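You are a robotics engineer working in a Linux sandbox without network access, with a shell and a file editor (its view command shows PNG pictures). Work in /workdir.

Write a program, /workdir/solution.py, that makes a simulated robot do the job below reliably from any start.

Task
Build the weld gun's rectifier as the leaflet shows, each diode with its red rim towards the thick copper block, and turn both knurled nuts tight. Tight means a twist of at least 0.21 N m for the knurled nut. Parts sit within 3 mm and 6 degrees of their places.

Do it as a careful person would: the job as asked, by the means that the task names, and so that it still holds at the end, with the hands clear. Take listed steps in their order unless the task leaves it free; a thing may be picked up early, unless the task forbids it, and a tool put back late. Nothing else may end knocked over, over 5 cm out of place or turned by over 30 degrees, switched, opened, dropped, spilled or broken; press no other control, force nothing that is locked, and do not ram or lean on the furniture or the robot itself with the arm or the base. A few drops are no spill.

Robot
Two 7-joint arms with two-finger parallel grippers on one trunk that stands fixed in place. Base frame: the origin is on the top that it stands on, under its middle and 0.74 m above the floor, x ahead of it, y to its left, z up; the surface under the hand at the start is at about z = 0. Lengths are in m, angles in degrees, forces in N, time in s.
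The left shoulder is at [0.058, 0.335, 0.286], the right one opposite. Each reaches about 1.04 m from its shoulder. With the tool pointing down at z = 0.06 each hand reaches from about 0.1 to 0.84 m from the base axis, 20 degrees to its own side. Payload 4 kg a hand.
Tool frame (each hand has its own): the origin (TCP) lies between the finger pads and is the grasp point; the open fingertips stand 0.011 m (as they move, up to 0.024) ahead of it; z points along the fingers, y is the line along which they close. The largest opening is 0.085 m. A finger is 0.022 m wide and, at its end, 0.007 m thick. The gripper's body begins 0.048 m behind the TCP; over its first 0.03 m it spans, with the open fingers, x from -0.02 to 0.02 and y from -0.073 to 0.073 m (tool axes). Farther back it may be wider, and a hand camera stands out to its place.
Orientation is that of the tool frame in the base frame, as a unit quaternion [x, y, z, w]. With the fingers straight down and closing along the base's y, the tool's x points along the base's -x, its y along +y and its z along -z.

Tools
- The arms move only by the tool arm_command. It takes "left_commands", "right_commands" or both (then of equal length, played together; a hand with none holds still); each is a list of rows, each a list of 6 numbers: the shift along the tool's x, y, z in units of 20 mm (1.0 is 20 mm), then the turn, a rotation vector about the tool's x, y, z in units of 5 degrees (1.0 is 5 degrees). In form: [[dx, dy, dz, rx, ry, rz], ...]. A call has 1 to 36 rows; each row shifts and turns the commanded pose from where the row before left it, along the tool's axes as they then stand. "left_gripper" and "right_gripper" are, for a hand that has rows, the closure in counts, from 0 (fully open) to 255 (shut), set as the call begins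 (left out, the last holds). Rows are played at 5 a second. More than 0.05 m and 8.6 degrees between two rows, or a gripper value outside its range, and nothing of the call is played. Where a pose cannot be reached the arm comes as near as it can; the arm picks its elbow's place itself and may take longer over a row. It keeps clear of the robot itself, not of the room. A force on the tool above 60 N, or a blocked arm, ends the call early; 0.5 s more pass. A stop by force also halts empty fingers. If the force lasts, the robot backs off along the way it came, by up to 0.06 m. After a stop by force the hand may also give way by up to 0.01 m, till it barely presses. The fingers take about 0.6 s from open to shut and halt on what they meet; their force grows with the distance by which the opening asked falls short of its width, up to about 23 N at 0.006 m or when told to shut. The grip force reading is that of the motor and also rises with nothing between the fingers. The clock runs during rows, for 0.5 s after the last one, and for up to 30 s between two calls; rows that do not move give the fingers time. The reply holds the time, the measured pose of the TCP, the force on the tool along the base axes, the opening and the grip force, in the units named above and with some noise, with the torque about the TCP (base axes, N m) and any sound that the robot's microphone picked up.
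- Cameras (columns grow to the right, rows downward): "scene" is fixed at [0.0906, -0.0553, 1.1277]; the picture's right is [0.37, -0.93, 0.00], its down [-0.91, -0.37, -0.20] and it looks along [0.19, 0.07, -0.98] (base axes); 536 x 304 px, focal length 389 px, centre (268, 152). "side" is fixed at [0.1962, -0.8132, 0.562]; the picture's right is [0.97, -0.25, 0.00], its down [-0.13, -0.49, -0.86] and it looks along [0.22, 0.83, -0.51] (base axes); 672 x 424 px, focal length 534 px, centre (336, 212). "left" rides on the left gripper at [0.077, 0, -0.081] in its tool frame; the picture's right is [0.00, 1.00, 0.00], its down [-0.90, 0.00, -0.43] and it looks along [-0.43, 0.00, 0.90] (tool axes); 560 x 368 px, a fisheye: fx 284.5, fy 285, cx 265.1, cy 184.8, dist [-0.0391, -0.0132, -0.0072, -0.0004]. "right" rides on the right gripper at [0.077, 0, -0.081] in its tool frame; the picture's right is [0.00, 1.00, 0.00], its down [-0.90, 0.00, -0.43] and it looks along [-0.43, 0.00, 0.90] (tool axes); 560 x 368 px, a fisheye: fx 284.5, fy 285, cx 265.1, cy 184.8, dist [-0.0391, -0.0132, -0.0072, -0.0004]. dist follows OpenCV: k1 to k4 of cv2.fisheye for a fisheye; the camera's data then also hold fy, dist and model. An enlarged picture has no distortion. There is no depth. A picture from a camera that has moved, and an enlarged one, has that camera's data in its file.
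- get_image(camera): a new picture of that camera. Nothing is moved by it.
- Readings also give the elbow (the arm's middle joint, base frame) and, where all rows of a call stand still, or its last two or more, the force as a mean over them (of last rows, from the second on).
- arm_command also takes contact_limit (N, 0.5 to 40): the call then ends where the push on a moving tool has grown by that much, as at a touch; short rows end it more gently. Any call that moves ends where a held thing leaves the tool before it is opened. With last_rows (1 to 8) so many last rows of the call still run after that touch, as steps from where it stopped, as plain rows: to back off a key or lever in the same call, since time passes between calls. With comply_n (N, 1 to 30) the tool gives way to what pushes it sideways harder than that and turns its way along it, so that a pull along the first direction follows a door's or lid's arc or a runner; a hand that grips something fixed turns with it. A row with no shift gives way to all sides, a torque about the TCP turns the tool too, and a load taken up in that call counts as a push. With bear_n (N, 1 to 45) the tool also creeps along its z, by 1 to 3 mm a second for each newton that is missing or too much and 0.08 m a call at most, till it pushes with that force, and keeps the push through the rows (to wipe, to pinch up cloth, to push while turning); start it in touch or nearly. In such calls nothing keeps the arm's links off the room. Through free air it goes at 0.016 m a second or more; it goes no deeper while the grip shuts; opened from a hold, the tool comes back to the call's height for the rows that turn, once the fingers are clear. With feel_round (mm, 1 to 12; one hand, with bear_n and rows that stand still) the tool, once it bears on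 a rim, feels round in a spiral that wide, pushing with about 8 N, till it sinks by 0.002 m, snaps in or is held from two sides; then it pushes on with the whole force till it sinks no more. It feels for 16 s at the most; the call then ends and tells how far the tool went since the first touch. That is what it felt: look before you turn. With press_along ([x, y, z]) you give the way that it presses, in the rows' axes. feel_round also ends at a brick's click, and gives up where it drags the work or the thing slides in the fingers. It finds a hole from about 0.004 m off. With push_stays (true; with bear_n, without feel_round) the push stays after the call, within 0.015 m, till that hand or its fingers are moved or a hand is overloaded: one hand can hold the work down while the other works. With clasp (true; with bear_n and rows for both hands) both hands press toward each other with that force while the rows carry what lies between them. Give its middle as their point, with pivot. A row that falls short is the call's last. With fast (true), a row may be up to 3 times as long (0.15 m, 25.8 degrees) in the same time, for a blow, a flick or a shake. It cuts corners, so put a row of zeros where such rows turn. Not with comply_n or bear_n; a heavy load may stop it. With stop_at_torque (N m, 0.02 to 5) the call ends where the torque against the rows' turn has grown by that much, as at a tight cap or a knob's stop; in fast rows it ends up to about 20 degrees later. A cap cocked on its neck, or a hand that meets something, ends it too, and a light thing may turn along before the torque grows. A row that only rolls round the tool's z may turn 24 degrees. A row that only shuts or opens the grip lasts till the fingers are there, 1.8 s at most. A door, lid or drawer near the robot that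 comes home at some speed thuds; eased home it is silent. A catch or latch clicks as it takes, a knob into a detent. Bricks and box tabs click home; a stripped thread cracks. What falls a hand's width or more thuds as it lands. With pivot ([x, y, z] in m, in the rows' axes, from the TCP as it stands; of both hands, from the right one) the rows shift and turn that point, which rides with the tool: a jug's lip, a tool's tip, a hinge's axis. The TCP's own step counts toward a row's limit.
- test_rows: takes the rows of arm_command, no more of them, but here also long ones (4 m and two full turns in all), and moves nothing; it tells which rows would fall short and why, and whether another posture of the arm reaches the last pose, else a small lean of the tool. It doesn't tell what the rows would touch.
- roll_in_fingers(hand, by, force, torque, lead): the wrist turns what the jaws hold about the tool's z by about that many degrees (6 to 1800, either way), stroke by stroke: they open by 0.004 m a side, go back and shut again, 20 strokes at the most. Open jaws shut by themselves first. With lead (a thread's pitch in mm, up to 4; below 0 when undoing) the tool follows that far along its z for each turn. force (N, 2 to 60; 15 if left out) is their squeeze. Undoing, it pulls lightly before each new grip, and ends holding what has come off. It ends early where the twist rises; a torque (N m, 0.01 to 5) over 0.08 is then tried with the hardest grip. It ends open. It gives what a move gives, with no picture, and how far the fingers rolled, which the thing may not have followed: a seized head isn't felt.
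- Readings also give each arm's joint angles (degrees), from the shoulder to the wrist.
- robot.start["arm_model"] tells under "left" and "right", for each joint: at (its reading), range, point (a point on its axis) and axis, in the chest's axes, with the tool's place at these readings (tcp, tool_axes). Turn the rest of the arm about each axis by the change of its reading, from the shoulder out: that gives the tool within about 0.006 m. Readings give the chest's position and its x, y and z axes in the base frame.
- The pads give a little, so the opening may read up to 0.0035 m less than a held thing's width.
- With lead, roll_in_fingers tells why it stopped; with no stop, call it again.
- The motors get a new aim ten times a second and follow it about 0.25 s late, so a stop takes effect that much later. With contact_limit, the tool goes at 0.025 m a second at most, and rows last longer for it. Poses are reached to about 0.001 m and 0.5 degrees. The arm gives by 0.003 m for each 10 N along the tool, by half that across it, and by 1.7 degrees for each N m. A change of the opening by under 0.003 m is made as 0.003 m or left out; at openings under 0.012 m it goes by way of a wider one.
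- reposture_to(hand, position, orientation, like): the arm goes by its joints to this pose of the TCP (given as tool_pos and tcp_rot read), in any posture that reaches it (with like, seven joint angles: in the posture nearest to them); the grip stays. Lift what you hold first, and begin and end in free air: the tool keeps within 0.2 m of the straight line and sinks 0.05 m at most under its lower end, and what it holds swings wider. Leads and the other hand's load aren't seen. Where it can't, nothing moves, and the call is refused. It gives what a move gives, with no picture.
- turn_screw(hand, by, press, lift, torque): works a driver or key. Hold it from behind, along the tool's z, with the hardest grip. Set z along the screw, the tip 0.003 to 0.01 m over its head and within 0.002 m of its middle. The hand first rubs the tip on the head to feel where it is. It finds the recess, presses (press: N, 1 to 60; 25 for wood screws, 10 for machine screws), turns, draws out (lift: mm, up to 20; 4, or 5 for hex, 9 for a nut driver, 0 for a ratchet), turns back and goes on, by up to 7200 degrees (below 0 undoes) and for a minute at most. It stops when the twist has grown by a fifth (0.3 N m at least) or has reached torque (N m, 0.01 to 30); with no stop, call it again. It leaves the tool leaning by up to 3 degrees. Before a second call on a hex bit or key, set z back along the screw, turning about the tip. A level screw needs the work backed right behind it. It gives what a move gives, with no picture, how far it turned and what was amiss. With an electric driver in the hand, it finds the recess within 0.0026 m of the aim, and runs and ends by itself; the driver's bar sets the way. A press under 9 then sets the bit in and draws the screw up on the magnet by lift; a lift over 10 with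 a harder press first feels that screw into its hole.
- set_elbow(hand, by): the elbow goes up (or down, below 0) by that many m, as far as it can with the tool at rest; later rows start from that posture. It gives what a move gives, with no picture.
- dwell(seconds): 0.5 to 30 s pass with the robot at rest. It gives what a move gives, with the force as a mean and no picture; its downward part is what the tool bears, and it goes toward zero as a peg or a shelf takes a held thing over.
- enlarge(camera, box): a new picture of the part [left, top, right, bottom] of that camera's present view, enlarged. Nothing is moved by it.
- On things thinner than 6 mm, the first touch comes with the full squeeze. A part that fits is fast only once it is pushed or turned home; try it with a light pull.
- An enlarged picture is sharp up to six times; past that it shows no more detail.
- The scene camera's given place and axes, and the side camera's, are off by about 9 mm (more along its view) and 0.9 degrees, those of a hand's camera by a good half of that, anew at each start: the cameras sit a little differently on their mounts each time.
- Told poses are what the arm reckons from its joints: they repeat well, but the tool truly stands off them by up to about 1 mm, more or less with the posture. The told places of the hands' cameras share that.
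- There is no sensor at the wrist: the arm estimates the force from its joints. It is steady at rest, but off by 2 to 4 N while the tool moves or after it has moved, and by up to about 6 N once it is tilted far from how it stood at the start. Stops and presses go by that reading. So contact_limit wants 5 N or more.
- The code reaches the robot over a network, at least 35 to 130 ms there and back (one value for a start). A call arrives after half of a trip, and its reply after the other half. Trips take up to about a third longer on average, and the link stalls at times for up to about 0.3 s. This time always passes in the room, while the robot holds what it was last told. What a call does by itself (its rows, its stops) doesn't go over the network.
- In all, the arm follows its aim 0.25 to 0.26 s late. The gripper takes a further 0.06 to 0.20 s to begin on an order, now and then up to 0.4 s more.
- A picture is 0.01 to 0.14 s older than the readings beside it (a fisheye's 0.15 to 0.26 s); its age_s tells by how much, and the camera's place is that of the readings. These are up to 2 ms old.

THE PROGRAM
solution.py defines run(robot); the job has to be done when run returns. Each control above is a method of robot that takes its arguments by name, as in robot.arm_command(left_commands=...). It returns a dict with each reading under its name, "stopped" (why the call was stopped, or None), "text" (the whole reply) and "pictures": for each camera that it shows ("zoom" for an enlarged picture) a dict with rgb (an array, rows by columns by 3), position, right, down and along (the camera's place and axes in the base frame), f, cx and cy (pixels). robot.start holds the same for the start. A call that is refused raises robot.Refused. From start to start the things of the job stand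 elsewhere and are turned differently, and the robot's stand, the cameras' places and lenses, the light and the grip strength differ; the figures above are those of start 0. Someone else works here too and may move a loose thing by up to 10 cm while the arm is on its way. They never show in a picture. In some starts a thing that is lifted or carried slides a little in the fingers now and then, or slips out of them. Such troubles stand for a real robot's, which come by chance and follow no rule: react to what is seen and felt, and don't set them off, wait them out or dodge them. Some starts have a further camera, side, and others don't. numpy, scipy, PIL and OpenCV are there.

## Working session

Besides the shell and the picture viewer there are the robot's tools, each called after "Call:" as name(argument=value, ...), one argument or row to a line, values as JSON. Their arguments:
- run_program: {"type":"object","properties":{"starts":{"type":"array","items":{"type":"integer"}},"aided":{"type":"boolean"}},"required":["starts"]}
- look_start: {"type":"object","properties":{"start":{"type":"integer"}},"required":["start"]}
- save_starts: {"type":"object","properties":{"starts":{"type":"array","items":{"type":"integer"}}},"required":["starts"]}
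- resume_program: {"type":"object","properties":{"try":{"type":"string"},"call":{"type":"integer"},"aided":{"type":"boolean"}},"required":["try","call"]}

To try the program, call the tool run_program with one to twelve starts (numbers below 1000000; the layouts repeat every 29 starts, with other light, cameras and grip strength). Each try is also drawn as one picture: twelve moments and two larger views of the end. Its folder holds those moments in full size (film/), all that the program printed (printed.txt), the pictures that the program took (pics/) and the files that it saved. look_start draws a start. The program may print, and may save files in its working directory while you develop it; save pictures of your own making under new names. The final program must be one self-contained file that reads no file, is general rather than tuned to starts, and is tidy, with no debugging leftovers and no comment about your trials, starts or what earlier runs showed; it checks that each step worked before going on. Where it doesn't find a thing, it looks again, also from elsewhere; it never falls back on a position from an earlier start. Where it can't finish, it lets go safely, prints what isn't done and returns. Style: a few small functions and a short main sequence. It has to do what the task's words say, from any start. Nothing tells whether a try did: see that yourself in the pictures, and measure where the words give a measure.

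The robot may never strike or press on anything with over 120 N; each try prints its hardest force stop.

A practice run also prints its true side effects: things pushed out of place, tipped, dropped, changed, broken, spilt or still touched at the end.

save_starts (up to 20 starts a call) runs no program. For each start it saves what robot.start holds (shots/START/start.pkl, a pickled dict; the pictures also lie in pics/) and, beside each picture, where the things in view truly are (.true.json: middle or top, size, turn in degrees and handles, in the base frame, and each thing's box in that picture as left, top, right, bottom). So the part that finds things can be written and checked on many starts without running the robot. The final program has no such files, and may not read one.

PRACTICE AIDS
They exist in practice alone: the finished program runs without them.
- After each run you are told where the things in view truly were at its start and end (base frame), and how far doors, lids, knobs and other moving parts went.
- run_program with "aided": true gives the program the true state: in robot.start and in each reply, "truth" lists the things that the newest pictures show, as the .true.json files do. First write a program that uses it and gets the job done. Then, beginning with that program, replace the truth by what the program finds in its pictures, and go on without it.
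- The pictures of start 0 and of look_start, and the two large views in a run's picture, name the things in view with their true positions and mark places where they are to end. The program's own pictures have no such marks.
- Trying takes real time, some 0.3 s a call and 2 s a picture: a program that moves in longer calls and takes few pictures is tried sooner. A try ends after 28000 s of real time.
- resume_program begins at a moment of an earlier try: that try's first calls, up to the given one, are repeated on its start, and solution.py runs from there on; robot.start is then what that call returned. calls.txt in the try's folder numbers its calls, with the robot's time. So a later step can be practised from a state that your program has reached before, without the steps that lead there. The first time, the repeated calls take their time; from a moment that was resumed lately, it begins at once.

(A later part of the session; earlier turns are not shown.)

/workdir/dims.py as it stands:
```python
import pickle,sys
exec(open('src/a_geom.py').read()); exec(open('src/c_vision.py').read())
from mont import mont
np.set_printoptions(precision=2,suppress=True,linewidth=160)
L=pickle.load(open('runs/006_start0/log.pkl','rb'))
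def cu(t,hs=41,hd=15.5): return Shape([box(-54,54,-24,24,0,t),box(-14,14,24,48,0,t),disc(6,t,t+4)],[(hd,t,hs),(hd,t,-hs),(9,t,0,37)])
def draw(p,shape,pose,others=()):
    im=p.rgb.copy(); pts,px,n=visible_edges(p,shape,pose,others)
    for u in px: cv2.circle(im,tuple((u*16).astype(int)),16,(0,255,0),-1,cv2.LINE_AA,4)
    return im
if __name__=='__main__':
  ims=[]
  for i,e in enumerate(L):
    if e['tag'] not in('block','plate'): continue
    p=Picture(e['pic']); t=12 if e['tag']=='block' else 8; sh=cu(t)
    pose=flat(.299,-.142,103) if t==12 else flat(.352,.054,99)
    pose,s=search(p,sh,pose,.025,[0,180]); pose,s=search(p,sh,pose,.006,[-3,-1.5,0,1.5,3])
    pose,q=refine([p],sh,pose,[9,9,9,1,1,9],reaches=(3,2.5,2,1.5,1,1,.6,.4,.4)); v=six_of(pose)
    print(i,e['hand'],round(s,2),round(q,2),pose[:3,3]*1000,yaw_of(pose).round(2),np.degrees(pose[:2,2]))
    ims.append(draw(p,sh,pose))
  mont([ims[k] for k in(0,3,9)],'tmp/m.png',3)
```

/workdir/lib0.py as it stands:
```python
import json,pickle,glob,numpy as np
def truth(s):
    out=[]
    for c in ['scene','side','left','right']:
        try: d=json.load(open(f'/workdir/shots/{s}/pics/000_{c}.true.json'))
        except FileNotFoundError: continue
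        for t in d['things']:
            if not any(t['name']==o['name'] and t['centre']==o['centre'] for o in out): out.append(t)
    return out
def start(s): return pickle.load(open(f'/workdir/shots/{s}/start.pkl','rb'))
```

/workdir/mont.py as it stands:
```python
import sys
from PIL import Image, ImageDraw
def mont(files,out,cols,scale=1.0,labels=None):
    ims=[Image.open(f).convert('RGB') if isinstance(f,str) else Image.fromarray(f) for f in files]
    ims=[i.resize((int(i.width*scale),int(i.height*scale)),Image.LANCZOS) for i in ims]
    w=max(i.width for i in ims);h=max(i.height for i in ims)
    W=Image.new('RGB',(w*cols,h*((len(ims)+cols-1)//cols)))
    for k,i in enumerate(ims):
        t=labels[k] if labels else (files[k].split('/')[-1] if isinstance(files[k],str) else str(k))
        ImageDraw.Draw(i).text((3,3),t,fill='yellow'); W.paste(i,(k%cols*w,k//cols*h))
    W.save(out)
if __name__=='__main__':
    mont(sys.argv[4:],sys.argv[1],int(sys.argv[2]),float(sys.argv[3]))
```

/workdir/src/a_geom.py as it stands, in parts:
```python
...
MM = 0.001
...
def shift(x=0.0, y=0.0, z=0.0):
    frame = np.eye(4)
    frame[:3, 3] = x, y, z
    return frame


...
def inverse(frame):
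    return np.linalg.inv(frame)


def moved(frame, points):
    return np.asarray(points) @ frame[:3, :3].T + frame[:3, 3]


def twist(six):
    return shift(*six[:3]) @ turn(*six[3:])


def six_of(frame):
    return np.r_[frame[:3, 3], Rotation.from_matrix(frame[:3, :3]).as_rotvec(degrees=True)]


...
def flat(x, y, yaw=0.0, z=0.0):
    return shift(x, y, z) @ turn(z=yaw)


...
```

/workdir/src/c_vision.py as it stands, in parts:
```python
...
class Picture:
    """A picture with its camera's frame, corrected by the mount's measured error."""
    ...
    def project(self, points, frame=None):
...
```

```bash
cd /workdir; cat > leaf.py <<'E'
from dims import *
from lib0 import *
import json
from PIL import Image
ms=pickle.load(open('tmp/ms0.pkl','rb'))
d=json.load(open('runs/003_start0/pics/007_right.json')); d['rgb']=np.array(Image.open('runs/003_start0/pics/007_right.png').convert('RGB')); 
for k in('position','right','down','along','dist'): d[k]=np.array(d[k])
p=Picture(d,twist(ms['right']*[MM,MM,MM,1,1,1]))
s=Picture(start(0)['pictures']['side'])
F=flat(.63,.074,-79+90)
def pts(x):
    x0,x1,z1=x[:3]; return moved(F,[[x0,-.21,0.002],[x0,.21,0.002],[x1,-.21,z1],[x1,.21,z1],[.0965,-.21,0]])
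def res(x):
    P=pts(x); u=p.project(P); v=s.project(P)+x[3:5]
    return np.r_[(u[:4]-[[118,34],[418,37],[122,246],[410,243]]).ravel(),(v[[0,1,2,4]]-np.array([[908,534],[688,342],[1094,219],[1072,482]])/2).ravel()]
r=least_squares(res,[-.0965,.05,.265,0,0]); print(r.x*1000,r.fun)
for k in (29,30,36):
    print(k,[(t['name'][-5:],t['centre'][:2],t['yaw']) for t in truth(k)][:6:2],[(t['name'][-5:],t['centre'][:2],t['yaw']) for t in truth(k-29)][:6:2], start(k)['left_tool_pos'], start(k-29)['left_tool_pos'])
print([k for k in range(49) if 'side' not in start(k)['pictures']])
print(set((c,start(k)['pictures'][c]['rgb'].shape) for k in range(49) for c in('left','right','scene')), set(start(k)['pictures']['left']['f'] for k in range(49)))
for k in (0,1,2,30):
    st=start(k); q=Picture(st['pictures']['left']); T=shift(*st['left_tool_pos']); T[:3,:3]=Rotation.from_quat(st['left_tcp_rot']).as_matrix(); print(six_of(inverse(T)@q.told)*[1000,1000,1000,1,1,1])
E
python3 leaf.py
```

```text
[  -97.      49.56   266.34    84.32 -4498.26] [ 2.12 -0.16 -2.5   0.23 -0.3  -2.84  0.45  2.15 -1.96  1.42 -0.15 -1.71  0.53 -0.61  1.58  0.9 ]
29 [('plate', [0.232, 0.073], 62.0), ('leeve', [0.235, 0.171], -90.0), ('plate', [0.352, 0.054], 99.0)] [('plate', [0.232, 0.073], 62.0), ('leeve', [0.235, 0.171], -90.0), ('plate', [0.352, 0.054], 99.0)] [0.4256, 0.1742, 0.3122] [0.4848, 0.245, 0.2697]
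30 [('plate', [0.213, 0.002], -3.0), ('leeve', [0.185, 0.221], -90.0), ('plate', [0.277, 0.246], 124.0)] [('plate', [0.213, 0.001], -3.0), ('leeve', [0.185, 0.221], -90.0), ('plate', [0.278, 0.246], 124.0)] [0.47, 0.2739, 0.3342] [0.4122, 0.2035, 0.2668]
36 [('plate', [0.57, -0.122], 72.0), ('leeve', [0.479, -0.115], 0.0), ('plate', [0.489, -0.283], -93.0)] [('plate', [0.57, -0.122], 72.0), ('leeve', [0.479, -0.115], 0.0), ('plate', [0.489, -0.283], -93.0)] [0.3669, 0.0816, 0.3387] [0.5404, 0.0606, 0.326]
[]
{('right', (368, 560, 3)), ('left', (368, 560, 3)), ('scene', (304, 536, 3))} {284.5}
[ 77.16  -0.5  -80.55 -20.11 -20.    88.38]
[ 76.1   -0.4  -80.1  -19.97 -19.98  88.36]
[ 77.1   -0.69 -80.   -20.06 -19.91  88.33]
[ 76.08  -0.1  -80.6  -20.02 -19.92  88.44]
```

```bash
cd /workdir; ls; ls src runs; cat src/a_geom.py src/c_vision.py
```

```text
base.py
dims.py
dims2.py
dims3.py
e1.py
e2.py
leaf.py
lib0.py
mont.py
pics
plotlay.py
runs
shots
solution.py
src
start0
tmp
runs:
003_start0
004_start0
005_start0
006_start0

src:
a_geom.py
c_vision.py
"""Builds the weld gun's rectifier with two arms, by sight and touch."""
from dataclasses import dataclass
from functools import lru_cache

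import cv2
import numpy as np
from scipy.optimize import least_squares
from scipy.spatial.transform import Rotation

MM = 0.001


class Trouble(Exception):
    """A step did not work out."""


# ---------------------------------------------------------------- frames (4 x 4, metres and degrees)

def shift(x=0.0, y=0.0, z=0.0):
    frame = np.eye(4)
    frame[:3, 3] = x, y, z
    return frame


def turn(x=0.0, y=0.0, z=0.0):
    frame = np.eye(4)
    frame[:3, :3] = cv2.Rodrigues(np.radians([x, y, z], dtype=float))[0]
    return frame


def inverse(frame):
    return np.linalg.inv(frame)


def moved(frame, points):
    return np.asarray(points) @ frame[:3, :3].T + frame[:3, 3]


def twist(six):
    return shift(*six[:3]) @ turn(*six[3:])


def six_of(frame):
    return np.r_[frame[:3, 3], Rotation.from_matrix(frame[:3, :3]).as_rotvec(degrees=True)]


def unit(v):
    return v / np.maximum(np.linalg.norm(v, axis=-1, keepdims=True), 1e-12)


def wrap(angle):
    return (angle + 180) % 360 - 180


def bearing(v):
    return np.degrees(np.arctan2(v[1], v[0]))


def yaw_of(frame):
    return bearing(frame[:2, 0])


def apart(a, b):
    """Distance of two frames as seen from above."""
    return np.linalg.norm(a[:2, 3] - b[:2, 3])


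def flat(x, y, yaw=0.0, z=0.0):
    return shift(x, y, z) @ turn(z=yaw)


def tool_frame(point, yaw, lean=0.0):
    """Fingers down, camera side towards yaw; with lean the fingers point towards that side."""
    return shift(*point) @ turn(z=yaw) @ turn(y=-lean) @ turn(x=180)


# ---------------------------------------------------------------- shapes (sizes in mm)

def box(x0, x1, y0, y1, z0, z1):
    return np.array([[x0, y0], [x1, y0], [x1, y1], [x0, y1]]) * MM, z0 * MM, z1 * MM


def disc(width, z0, z1, x=0.0, y=0.0):
    a = np.arange(24) * np.pi / 12
    return (np.c_[np.cos(a), np.sin(a)] * width / 2 * 1.004 + [x, y]) * MM, z0 * MM, z1 * MM


def outward(outline):
    along = unit(np.roll(outline, -1, 0) - outline)
    return np.c_[along[:, 1], -along[:, 0], np.zeros(len(outline))]


class Shape:
    """Upright convex prisms, and the rims (width, z, x, y) of holes in their upper or lower faces."""

    def __init__(self, prisms, rims=(), rims_below=()):
        self.prisms = prisms
        self.planes = [self._planes(*prism) for prism in prisms]
        self.corners = np.array([[*p, z] for outline, z0, z1 in prisms for p in outline for z in (z0, z1)])
        self.middle = (self.corners.min(0) + self.corners.max(0)) / 2
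        self.radius = np.linalg.norm(self.corners - self.middle, axis=1).max()
        self.height = self.corners[:, 2].max()
        edges = [e for prism in prisms for e in self._prism_edges(*prism)]
        for side, group in ((1, rims), (-1, rims_below)):
            for width, z, *centre in group:
                edges += self._rim_edges(disc(width, z, z, *centre)[0], z * MM, side, hole=True)
        self.points, self.tangents, self.face_a, self.face_b, self.sharp = map(np.array, zip(*edges))

    @staticmethod
    def _planes(outline, z0, z1):
        normals = outward(outline)
        sides = np.c_[normals, -(normals[:, :2] * outline).sum(1)]
        return np.vstack([sides, [0, 0, 1, -z1], [0, 0, -1, z0]])

    @staticmethod
    def _rim_edges(outline, z, side, hole=False):
        edges, face = [], np.array([0.0, 0.0, side])
        for a, b, normal in zip(outline, np.roll(outline, -1, 0), outward(outline)):
            count = max(1, int(np.linalg.norm(b - a) / (2.2 * MM)))
            for s in (np.arange(count) + 0.5) / count:
                edges.append(([*(a + s * (b - a)), z], [*unit(b - a), 0], face, -face if hole else normal, True))
        return edges

    def _prism_edges(self, outline, z0, z1):
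        edges = self._rim_edges(outline, z1, 1) + self._rim_edges(outline, z0, -1)
        normals = outward(outline)
        for p, before, after in zip(outline, np.roll(normals, 1, 0), normals):
            for z in np.arange(z0 + 1.5 * MM, z1 - MM, 2.5 * MM):
                edges.append(([*p, z], [0, 0, 1], before, after, len(outline) == 4))
        return edges

    def distance(self, points):
        """Lower bound of the points' distance from the shape."""
        return np.min([(points @ p[:, :3].T + p[:, 3]).max(-1) for p in self.planes], axis=0)

    def hides(self, points, eye, grow):
        """Which of the points the shape, grown by that much, hides from the eye."""
        hidden = np.zeros(len(points), bool)
        for planes in self.planes:
            start = points @ planes[:, :3].T + planes[:, 3] - grow
            rate = (eye - points) @ planes[:, :3].T + 1e-12
            cross = -start / rate
            enter = np.where(rate < 0, cross, 0).max(1).clip(0)
            hidden |= enter < np.where(rate > 0, cross, 1).min(1).clip(max=1)
        return hidden


# ---------------------------------------------------------------- pictures and edge fitting

class Picture:
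    """A picture with its camera's frame, corrected by the mount's measured error."""

    def __init__(self, data, mount=np.eye(4)):
        self.rgb = data['rgb']
        self.told = shift(*data['position'])
        axes = np.c_[data['right'], data['down'], data['along']]
        self.told[:3, :3] = Rotation.from_matrix(axes).as_matrix()
        self.frame = self.told @ mount
        self.focal = np.array([data['f'], data.get('fy', data['f'])])
        self.centre = np.array([data['cx'], data['cy']]) - 0.5
        self.fisheye = data.get('dist')
        self.smooth = cv2.GaussianBlur(self.rgb.astype(np.float32), (0, 0), 0.9)

    def project(self, points, frame=None):
        p = moved(inverse(self.frame if frame is None else frame), points)
        if self.fisheye is None:
            return p[..., :2] / np.maximum(p[..., 2:], 1e-6) * self.focal + self.centre
        radius = np.linalg.norm(p[..., :2], axis=-1, keepdims=True) + 1e-12
        angle = np.arctan2(radius, p[..., 2:]).clip(max=1.3)
        bent = angle * np.polyval([*self.fisheye[::-1], 1], angle ** 2)
        return p[..., :2] / radius * bent * self.focal + self.centre

    def holds(self, pixels, border=2):
        return ((pixels > border) & (pixels < np.array(self.rgb.shape[1::-1]) - 1 - border)).all(-1)

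    def sample(self, pixels):
        return cv2.remap(self.smooth, pixels.astype(np.float32), None, cv2.INTER_LINEAR,
                         borderMode=cv2.BORDER_REPLICATE)


def visible_edges(picture, shape, pose, others, outline_only=False):
    """The shape's edge points that the picture should show, with their pixels and the normals there."""
    eye = moved(inverse(pose), picture.frame[:3, 3])
    ray = unit(eye - shape.points)
    a, b = (shape.face_a * ray).sum(1), (shape.face_b * ray).sum(1)
    keep = ((a > 0) != (b > 0)) & ((shape.face_a + shape.face_b).any(1) | (a > 0))
    if not outline_only:
        keep |= shape.sharp & (np.minimum(a, b) > 0.2)
    points, tangents = shape.points[keep], shape.tangents[keep]
    keep = ~shape.hides(points + ray[keep] * 0.5 * MM, eye, -0.1 * MM)
    world = moved(pose, points)
    for other, frame in others:
        back = inverse(frame)
        keep &= ~other.hides(moved(back, world) + unit(moved(back, picture.frame[:3, 3]) - moved(back, world)) * 1.5 * MM,
                             moved(back, picture.frame[:3, 3]), 0.5 * MM)
    pixels = picture.project(world)
    along = unit(picture.project(moved(pose, points + tangents * 0.2 * MM)) - pixels)
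    keep &= picture.holds(pixels, 4)
    return points[keep], pixels[keep], np.c_[-along[:, 1], along[:, 0]][keep]


def nearest_edges(picture, pixels, normals, reach):
    """For each pixel, the offset along its normal to the colour step that fits best, and that step's size."""
    steps = np.arange(-int(reach) - 3, int(reach) + 4)
    profile = picture.sample(pixels[:, None] + normals[:, None] * steps[:, None])
    slope = np.linalg.norm(profile[:, 2:] - profile[:, :-2], axis=2)
    before, here, after = slope[:, :-2], slope[:, 1:-1], slope[:, 2:]
    merit = np.sqrt(here) * ((here >= before) & (here >= after)) * np.exp(-(steps[2:-2] / reach) ** 2)
    rows, best = np.arange(len(pixels)), merit.argmax(1)
    before, here, after = before[rows, best], here[rows, best], after[rows, best]
    fraction = (0.5 * (before - after) / np.minimum(before - 2 * here + after, -1e-6)).clip(-1, 1)
    return steps[2:-2][best] + fraction, here * (merit.max(1) > 0)


def pixels_per_metre(picture, pose):
    return picture.focal[0] / np.linalg.norm(picture.frame[:3, 3] - pose[:3, 3])


def refine(pictures, shape, pose, slack, others=(), reaches=(2.5, 1.5, 1.0, 0.6, 0.4, 0.4)):
    """Fits the shape's edges to the pictures. slack: how freely the pose may change along and about its axes."""
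    start, change = pose, np.zeros(6)
    slack = np.array(slack) * [MM, MM, MM, 1, 1, 1] + 1e-9
    probes = np.diag([0.1 * MM] * 3 + [0.1] * 3)
    for reach in reaches:
        rows, misses, weights = [], [], []
        for picture in pictures:
            points, pixels, normals = visible_edges(picture, shape, pose, others, reach > 1.2)
            if len(points) < 8:
                continue
            scale = pixels_per_metre(picture, pose)
            offsets, sizes = nearest_edges(picture, pixels, normals, max(2.0, reach * MM * scale))
            slopes = [((picture.project(moved(start @ twist(change + p), points)) - pixels) * normals).sum(1) / p.max()
                      for p in probes]
            rows.append(np.array(slopes).T / scale)
            misses.append(offsets / scale)
            weights.append(np.clip((sizes - 4) / 16, 0, 1))
        if not rows:
            return pose, 0.0
        rows, misses, weights = np.vstack(rows) * slack, np.concatenate(misses), np.concatenate(weights)
        left, noise = misses, max(0.12, reach / 4) * MM
        for _ in range(6):
            w = weights / (1 + (left / noise) ** 2) ** 2 / (3 * noise) ** 2
            step = np.linalg.solve(rows.T @ (rows * w[:, None]) + np.eye(6), rows.T @ (w * misses) - change / slack)
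            left = misses - rows @ step
        change = change + step * slack
        pose = start @ twist(change)
    return pose, np.mean((np.abs(left) < 0.3 * MM) & (weights > 0.2))


def search(picture, shape, pose, span, turns=(0,), others=()):
    """Slides and turns the shape in its own plane to where its outline lies on the most colour steps."""
    scale = pixels_per_metre(picture, pose)
    pitch = max(0.8 * MM, span / 14)
    blurred = cv2.GaussianBlur(picture.smooth, (0, 0), max(0.5, 0.5 * pitch * scale))
    gx, gy = (cv2.Sobel(blurred, cv2.CV_32F, *d, scale=max(1.0, 0.5 * pitch * scale) / 8) for d in ((1, 0), (0, 1)))
    tensor = np.dstack([(gx * gx).sum(2), (gx * gy).sum(2), (gy * gy).sum(2)])
    grid = np.mgrid[-span:span + 1e-9:pitch, -span:span + 1e-9:pitch].reshape(2, -1).T
    best = (-1.0, pose)
    for angle in turns:
        turned = pose @ turn(z=angle)
        points, _, normals = visible_edges(picture, shape, turned, others, True)
        if len(points) < 8:
            continue
        pixels = picture.project(moved(turned, points)[None] + (grid @ pose[:3, :2].T)[:, None])
        t = cv2.remap(tensor, pixels.astype(np.float32), None, cv2.INTER_LINEAR)
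        across = t[..., 0] * normals[:, 0] ** 2 + 2 * t[..., 1] * normals.prod(1) + t[..., 2] * normals[:, 1] ** 2
        strength = np.sqrt((2 * across - t[..., 0] - t[..., 2]).clip(0))
        scores = (strength / (strength + 8)).mean(1)
        if scores.max() > best[0]:
            best = scores.max(), pose @ shift(*grid[scores.argmax()]) @ turn(z=angle)
    return best[1], best[0]
```

```bash
cd /workdir; cat base.py lib0.py mont.py; cat e2.py; cat dims2.py
```

```text
import numpy as np, cv2, pickle, time
from scipy.spatial.transform import Rotation as R
DOWN=R.from_quat([0,1,0,0])
def ori(yaw,pitch=0): return R.from_euler('z',yaw,degrees=True)*R.from_euler('y',-pitch,degrees=True)*DOWN
def proj(p,P):
    d=np.array(P)-p['position']; v=np.array([d@p['right'],d@p['down'],d@p['along']])
    if 'dist' not in p: return v[:2]/v[2]*p['f']+[p['cx'],p['cy']]
    r=np.hypot(v[0],v[1]); th=np.arctan2(r,v[2]); k=p['dist']
    td=th*(1+k[0]*th**2+k[1]*th**4+k[2]*th**6+k[3]*th**8)
    return np.array([p['f']*td*v[0]/r+p['cx'],p['fy']*td*v[1]/r+p['cy']])
class B:
    def __init__(s,robot):
        s.r=robot; s.last=dict(robot.start); s.log=[]
    def up(s,r):
        s.last.update(r); return r
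    def pose(s,h): return np.array(s.last[h+'_tool_pos']),R.from_quat(s.last[h+'_tcp_rot'])
    def rows(s,h,p,Rm,step=0.045,turn=8,rv=None):
        p0,R0=s.pose(h); d=np.array(p)-p0; w=(Rm*R0.inv()).as_rotvec() if rv is None else np.radians(rv)
        n=max(1,int(np.ceil(max(np.linalg.norm(d)/step,np.degrees(np.linalg.norm(w))/turn))))
        out=[]
        for i in range(n):
            Ri=R.from_rotvec(w*i/n)*R0
            out.append(list(Ri.inv().apply(d/n)/0.02)+list(np.degrees(Ri.inv().apply(w/n))/5))
        return [[float(x) for x in r] for r in out]
    def go(s,h,p,Rm,grip=None,step=0.045,turn=8,rest=2,rv=None,**k):
        rows=s.rows(h,p,Rm,step,turn,rv)+[[0]*6]*rest
        for i in range(0,len(rows),36):
            a={h+'_commands':rows[i:i+36]}
            if grip is not None: a[h+'_gripper']=int(grip)
            r=s.up(s.r.arm_command(**a,**k))
            if r['stopped']: break
        return r
    def grip(s,h,g,n=4): return s.up(s.r.arm_command(**{h+'_commands':[[0]*6]*n,h+'_gripper':int(g)}))
    def rep(s,h,p,Rm,**k): return s.up(s.r.reposture_to(hand=h,position=[float(x) for x in p],orientation=[float(x) for x in Rm.as_quat()],**k))
    def cam(s,h):
        p,Rm=s.pose(h); c=dict(s.r.start['pictures'][h]); p0=np.array(s.r.start[h+'_tool_pos']);R0=R.from_quat(s.r.start[h+'_tcp_rot'])
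        D=Rm*R0.inv(); c['position']=p+D.apply(c['position']-p0)
        for k in('right','down','along'): c[k]=D.apply(c[k])
        return c
    def zoom(s,h,P,rad,tag=''):
        c=s.cam(h) if h in('left','right') else s.r.start['pictures'][h]
        u=proj(c,P); w=rad/np.linalg.norm(np.array(P)-c['position'])*c['f']
        H,W=c['rgb'].shape[:2]
        box=[int(max(0,u[0]-w)),int(max(0,u[1]-w)),int(min(W,u[0]+w)),int(min(H,u[1]+w))]
        r=s.r.enlarge(camera=h,box=box)
        s.log.append(dict(tag=tag,hand=h,pic=r['pictures']['zoom'],box=box,state={k:v for k,v in s.last.items() if k not in('pictures','text')},keys=list(r)))
        return r
    def save(s): pickle.dump(s.log,open('log.pkl','wb'))
    def show(s,h,tag=''):
        l=s.last; print(tag,'t',l['t'],l[h+'_tool_pos'],l[h+'_tcp_rot'],'F',l[h+'_wrist_force'],'w',l[h+'_gripper_width'],l[h+'_gripper_force'],l[h+'_joint angles'],l['stopped'])
def Rz(a): return R.from_euler('z',a,degrees=True)
def tool(yaw,lean=0): return Rz(yaw)*R.from_euler('y',-lean,degrees=True)*R.from_quat([1,0,0,0])
SH={'left':np.array([.06,.33,.286]),'right':np.array([.06,-.33,.286])}
SG={'left':np.array([-1,1,1,1,1,1,1]),'right':np.array([1,1,-1,1,-1,1,-1])}
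def ik(h,p,Rm,sw=0):
    M=Rm.as_matrix(); S=SH[h]; W=np.array(p)-.3095*M[:,2]; d=np.linalg.norm(W-S); n=(W-S)/d; u,f=.4209,.3143
    a=(u*u-f*f+d*d)/2/d; r=np.sqrt(max(u*u-a*a,1e-8)); side=np.cross([0,0,1],n); side/=np.linalg.norm(side); up=np.cross(n,side)
    s=np.radians(sw); E=S+a*n+r*(np.cos(s)*up+np.sin(s)*side)
    zu=(E-S)/np.linalg.norm(E-S); zf=(W-E)/np.linalg.norm(W-E); y=np.cross(zu,zf); y/=np.linalg.norm(y)
    U=np.c_[np.cross(y,zu),y,zu]; F=np.c_[np.cross(y,zf),y,zf]
    q1=R.from_matrix(U).as_euler('ZYZ',degrees=True); q5=R.from_matrix(F.T@M@np.diag([-1,-1,1])).as_euler('ZYZ',degrees=True)
    if abs(q1[2])>90: q1=np.array([(q1[0]+360)%360-180,-q1[1],(q1[2]+360)%360-180])
    return np.r_[q1,np.degrees(np.arccos(zu@zf)),q5]*SG[h]
def swivel(h,l):
    M=R.from_quat(l[h+'_tcp_rot']).as_matrix(); S=SH[h]; W=np.array(l[h+'_tool_pos'])-.3095*M[:,2]; n=(W-S)/np.linalg.norm(W-S)
    side=np.cross([0,0,1],n); side/=np.linalg.norm(side); up=np.cross(n,side); e=np.array(l[h+'_elbow'])-S
    return np.degrees(np.arctan2(e@side,e@up))
def mv(b,h,p,yaw,lean=0,grip=None,rest=1,**k):
    p0,R0=b.pose(h); Rm=tool(yaw,lean)
    M=R0.as_matrix(); y0=np.degrees(np.arctan2(M[0,1],-M[1,1])); l0=np.degrees(np.arctan2(M[2,0],-M[2,2]))
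    rel=lambda y,P:(y-np.degrees(np.arctan2(P[1]-SH[h][1],P[0]-.06))+180)%360-180
    az=lambda P:np.degrees(np.arctan2(P[1]-SH[h][1],P[0]-.06))
    a7=b.last[h+'_joint angles'][6]*SG[h][6]
    r0=rel(y0,p0); r0+=360*round((-a7-r0)/360)
    dy=rel(yaw,p)-r0+az(p)-az(p0)
    d=np.array(p)-p0; n=max(1,int(np.ceil(max(np.linalg.norm(d)/.045,np.hypot(dy,lean-l0)/8))))
    rows=[];Rp=R0
    for i in range(1,n+1):
        Ri=tool(y0+dy*i/n,l0+(lean-l0)*i/n)
        rows.append([float(x) for x in np.r_[Rp.inv().apply(d/n)/.02,np.degrees((Rp.inv()*Ri).as_rotvec())/5]]); Rp=Ri
    rows+=[[0]*6]*rest
    for i in range(0,len(rows),36):
        a={h+'_commands':rows[i:i+36]}
        if grip is not None: a[h+'_gripper']=int(grip)
        r=b.up(b.r.arm_command(**a,**k))
        if r['stopped']: break
    l=b.last; P,Q=b.pose(h)
    print(h[0],np.round(p,3),round(yaw),lean,'n',n,'t',l['t'],'err %.1f %.2f'%(1000*np.linalg.norm(P-p),np.degrees((Q*Rm.inv()).magnitude())),'sw %.0f'%swivel(h,l),np.round(l[h+'_joint angles']).astype(int),l['stopped'] or '')
    return r
def view(b,h,P,yaw,dist,rad,tag,lean=0,off=25):
    Rm=tool(yaw,lean); o=np.radians(off)
    p=np.array(P)-Rm.apply(np.array([.077,0,-.081])+dist*np.array([-np.sin(o),0,np.cos(o)]))
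    mv(b,h,p,yaw,lean); b.zoom(h,P,rad,tag)
import json,pickle,glob,numpy as np
def truth(s):
    out=[]
    for c in ['scene','side','left','right']:
        try: d=json.load(open(f'/workdir/shots/{s}/pics/000_{c}.true.json'))
        except FileNotFoundError: continue
        for t in d['things']:
            if not any(t['name']==o['name'] and t['centre']==o['centre'] for o in out): out.append(t)
    return out
def start(s): return pickle.load(open(f'/workdir/shots/{s}/start.pkl','rb'))
import sys
from PIL import Image, ImageDraw
def mont(files,out,cols,scale=1.0,labels=None):
    ims=[Image.open(f).convert('RGB') if isinstance(f,str) else Image.fromarray(f) for f in files]
    ims=[i.resize((int(i.width*scale),int(i.height*scale)),Image.LANCZOS) for i in ims]
    w=max(i.width for i in ims);h=max(i.height for i in ims)
    W=Image.new('RGB',(w*cols,h*((len(ims)+cols-1)//cols)))
    for k,i in enumerate(ims):
        t=labels[k] if labels else (files[k].split('/')[-1] if isinstance(files[k],str) else str(k))
        ImageDraw.Draw(i).text((3,3),t,fill='yellow'); W.paste(i,(k%cols*w,k//cols*h))
    W.save(out)
if __name__=='__main__':
    mont(sys.argv[4:],sys.argv[1],int(sys.argv[2]),float(sys.argv[3]))
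def run(robot):
    b=B(robot); t0=time.time()
    park=lambda h:mv(b,h,[.35,.45*(1 if h=='left' else -1),.45],0)
    mv(b,'left',[.45,.3,.4],180); park('left')
    T={'tie':[0.232,0.073,0.05],'plate':[0.352,0.054,0.006],'block':[0.299,-0.142,0.008],'diode':[0.197,-0.096,0.007],'puck':[0.446,-0.021,0.007],'spring':[0.43,-0.085,0.017],'yoke':[0.484,-0.306,0.006],'nut':[0.414,-0.233,0.009],'sleeve':[0.235,0.195,0.04],'board':[0.43,0.25,0.016],'plate2':[.31,.467,.006]}
    for yaw,d,lean,off in((180,.24,0,25),(120,.24,0,25),(60,.24,0,25),(0,.24,0,25),(0,.24,0,0),(0,.34,0,25),(-60,.24,0,25),(-60,.3,-20,20),(-60,.3,25,25)):
        view(b,'right',T['block'],yaw,d,.07,'block',lean,off)
    for n,rad in(('yoke',.07),('nut',.03),('diode',.035)):
        view(b,'right',T[n],0,.2,rad,n,0,15)
    for n,rad in(('spring',.04),('puck',.03)):
        view(b,'right',T[n],90,.2,rad,n,0,15)
    view(b,'right',T['tie'],62,.28,.09,'tie',0,15)
    view(b,'right',T['tie'],152,.28,.09,'tie',0,25)
    view(b,'right',T['plate'],99,.26,.07,'plate',0,25)
    view(b,'right',T['plate'],9,.26,.07,'plate',0,25)
    # low side views
    mv(b,'right',[.3,-.3,.25],60)
    mv(b,'right',[.33,-.30,.10],60,0)
    Rm=tool(60+180,-0)
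    mv(b,'right',[.36,-.36,.2],-100,0)
    mv(b,'right',[.36,-.34,.06],-100,-40)
    for n,rad in(('nut',.02),('block',.07),('spring',.035),('puck',.03),('tie',.08),('diode',.035)):
        try: b.zoom('right',T[n],rad,'side_'+n)
        except robot.Refused as e: print(n,e)
    mv(b,'right',[.35,-.4,.3],0); park('right')
    mv(b,'left',[.3,.2,.3],0)
    for yaw,d,lean,off in((-150,.28,0,25),(-90,.28,0,25),(-30,.28,0,25),(30,.28,0,25),(90,.28,0,25),(90,.36,0,5)):
        view(b,'left',T['plate'],yaw,d,.07,'plate',lean,off)
    view(b,'left',T['tie'],62,.28,.09,'tie',0,15)
    view(b,'left',T['tie'],-28,.28,.09,'tie',0,25)
    view(b,'left',T['sleeve'],-28,.22,.06,'sleeve',0,25)
    view(b,'left',T['board'],-90,.22,.07,'board',0,25)
    view(b,'left',T['plate2'],20,.22,.07,'plate2',0,25)
    mv(b,'left',[.36,.46,.2],90); mv(b,'left',[.36,.46,.07],90,-40)
    for n,rad in(('board',.07),('sleeve',.06)):
        try: b.zoom('left',T[n],rad,'side_'+n)
        except robot.Refused as e: print(n,e)
    for e in b.log: e['state'].pop('truth',None)
    b.save(); print('real',time.time()-t0)
from dims import *
def measure(p,sh,pose,reach):
    eye=moved(inverse(pose),p.frame[:3,3])
    pts,px,n=visible_edges(p,sh,pose,())
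    idx=[np.argmin(np.abs(sh.points-q).sum(1)) for q in pts]
    off,size=nearest_edges(p,px,n,max(2,reach*MM*pixels_per_metre(p,pose)))
    k=size>8
    return np.array(idx)[k],(px+n*off[:,None])[k],n[k]
class Q(Shape):
    @staticmethod
    def _rim_edges(outline, z, side, hole=False):
        edges, face = [], np.array([0.0, 0.0, side])
        for a, b, normal in zip(outline, np.roll(outline, -1, 0), outward(outline)):
            count = 20 if len(outline)==4 else 1
            for s in (np.arange(count) + 0.5) / count:
                edges.append(([*(a + s * (b - a)), z], [*unit(b - a), 0], face, -face if hole else normal, True))
        return edges
    def _prism_edges(self, outline, z0, z1):
        edges = self._rim_edges(outline, z1, 1) + self._rim_edges(outline, z0, -1)
        normals = outward(outline)
        for p, before, after in zip(outline, np.roll(normals, 1, 0), normals):
            for z in np.linspace(z0,z1,14 if z1-z0>.03 else 4)[1:-1]:
                edges.append(([*p, z], [0, 0, 1], before, after, len(outline) == 4))
        return edges
def cu2(t,d): return Q([box(-54,54,-d['w'],d['w'],0,t),box(-d['tw'],d['tw'],d['w'],d['tl'],0,t),disc(d['pin'],t,t+d['ph'])],[(d['hd'],t,d['hs']),(d['hd'],t,-d['hs']),(d['thd'],t,0,d['thy'])])
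def bundle(views,build,D,poses,mounts,freemount=True,prior=None,verbose=True,reaches=(2.5,1.5,1,.6,.5)):
    # views: (entry,key). build(key,D)->shape
    names=list(D); keys=list(poses); hands=list(mounts)
    x=np.r_[[D[n] for n in names],np.zeros(3*len(keys)),np.concatenate([mounts[h] for h in hands])]
    P0=dict(poses); nd=len(names); nk=len(keys); x0=x.copy()
    def un(x):
        d=dict(zip(names,x[:nd])); ps={k:P0[k]@flat(x[nd+3*i]*MM,x[nd+3*i+1]*MM,x[nd+3*i+2]) for i,k in enumerate(keys)}
        ms={h:x[nd+3*nk+6*i:nd+3*nk+6*i+6] for i,h in enumerate(hands)}
        return d,ps,ms
    tw=lambda m:twist(m*[MM,MM,MM,1,1,1])
    pics=[Picture(e['pic']) for e,k in views]
    for reach in reaches:
        d,ps,ms=un(x); obs=[]; sh={k:build(k,d) for k in keys}
        for p,(e,k) in zip(pics,views):
            p.frame=p.told@tw(ms[e['hand']]); obs.append(measure(p,sh[k],ps[k],reach))
        def res(x,split=False):
            d,ps,ms=un(x); sh={k:build(k,d) for k in keys}; r=[]
            for p,(e,k),(idx,px,n) in zip(pics,views,obs):
                r.append(((p.project(moved(ps[k],sh[k].points[idx]),p.told@tw(ms[e['hand']]))-px)*n).sum(1)/pixels_per_metre(p,ps[k])*1000)
            if split: return r
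            return np.concatenate(r+[(x[:nd]-x0[:nd])*.05,(x[nd:nd+3*nk]-x0[nd:nd+3*nk])*.001,(x[nd+3*nk:]-x0[nd+3*nk:])*(0.001 if freemount else 100)])
        x=least_squares(res,x,loss='cauchy',f_scale=max(.1,reach/4),max_nfev=8,diff_step=None).x
    d,ps,ms=un(x)
    if verbose:
        print({k:round(float(v),2) for k,v in d.items()}); print(ms); print({k:(v[:3,3]*1000,round(yaw_of(v),2)) for k,v in ps.items()})
        for p,(e,k),r in zip(pics,views,res(x,True)):
            p.frame=p.told@tw(ms[e['hand']]); q,s=refine([p],build(k,d),ps[k],[5,5,0,0,0,5],reaches=(.8,.5,.4))
            print('  ',e['hand'][0],k,'mad %.2f'%np.median(np.abs(r)),'dxy',(q[:2,3]-ps[k][:2,3])*1000,'dyaw %.2f'%wrap(yaw_of(q)-yaw_of(ps[k])),'q %.2f'%s)
    return d,ps,ms,pics
if __name__=='__main__':
    D=dict(w=24,tw=14,tl=48,pin=6,ph=4,hd=15.5,hs=42,thd=9,thy=36,t1=8,t2=12)
    build=lambda k,d:cu2(d['t2'] if k[0]=='b' else d['t1'],d)
    V=[(e,e['tag']+e['hand'][0]) for e in L if e['tag'] in('block','plate')]
    # first per view, then a linear start for the mounts
    poses={'blockr':flat(.2875,-.1452,-77.7),'plater':flat(.3645,.056,98.4),'platel':flat(.3645,.056,98.4)}
    d,ps,ms,_=bundle(V,build,D,poses,{'left':np.zeros(6),'right':np.zeros(6)},reaches=(5,4,3,2,1.5,1,.6,.5))
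    pickle.dump(ms,open('tmp/ms0.pkl','wb'))
```

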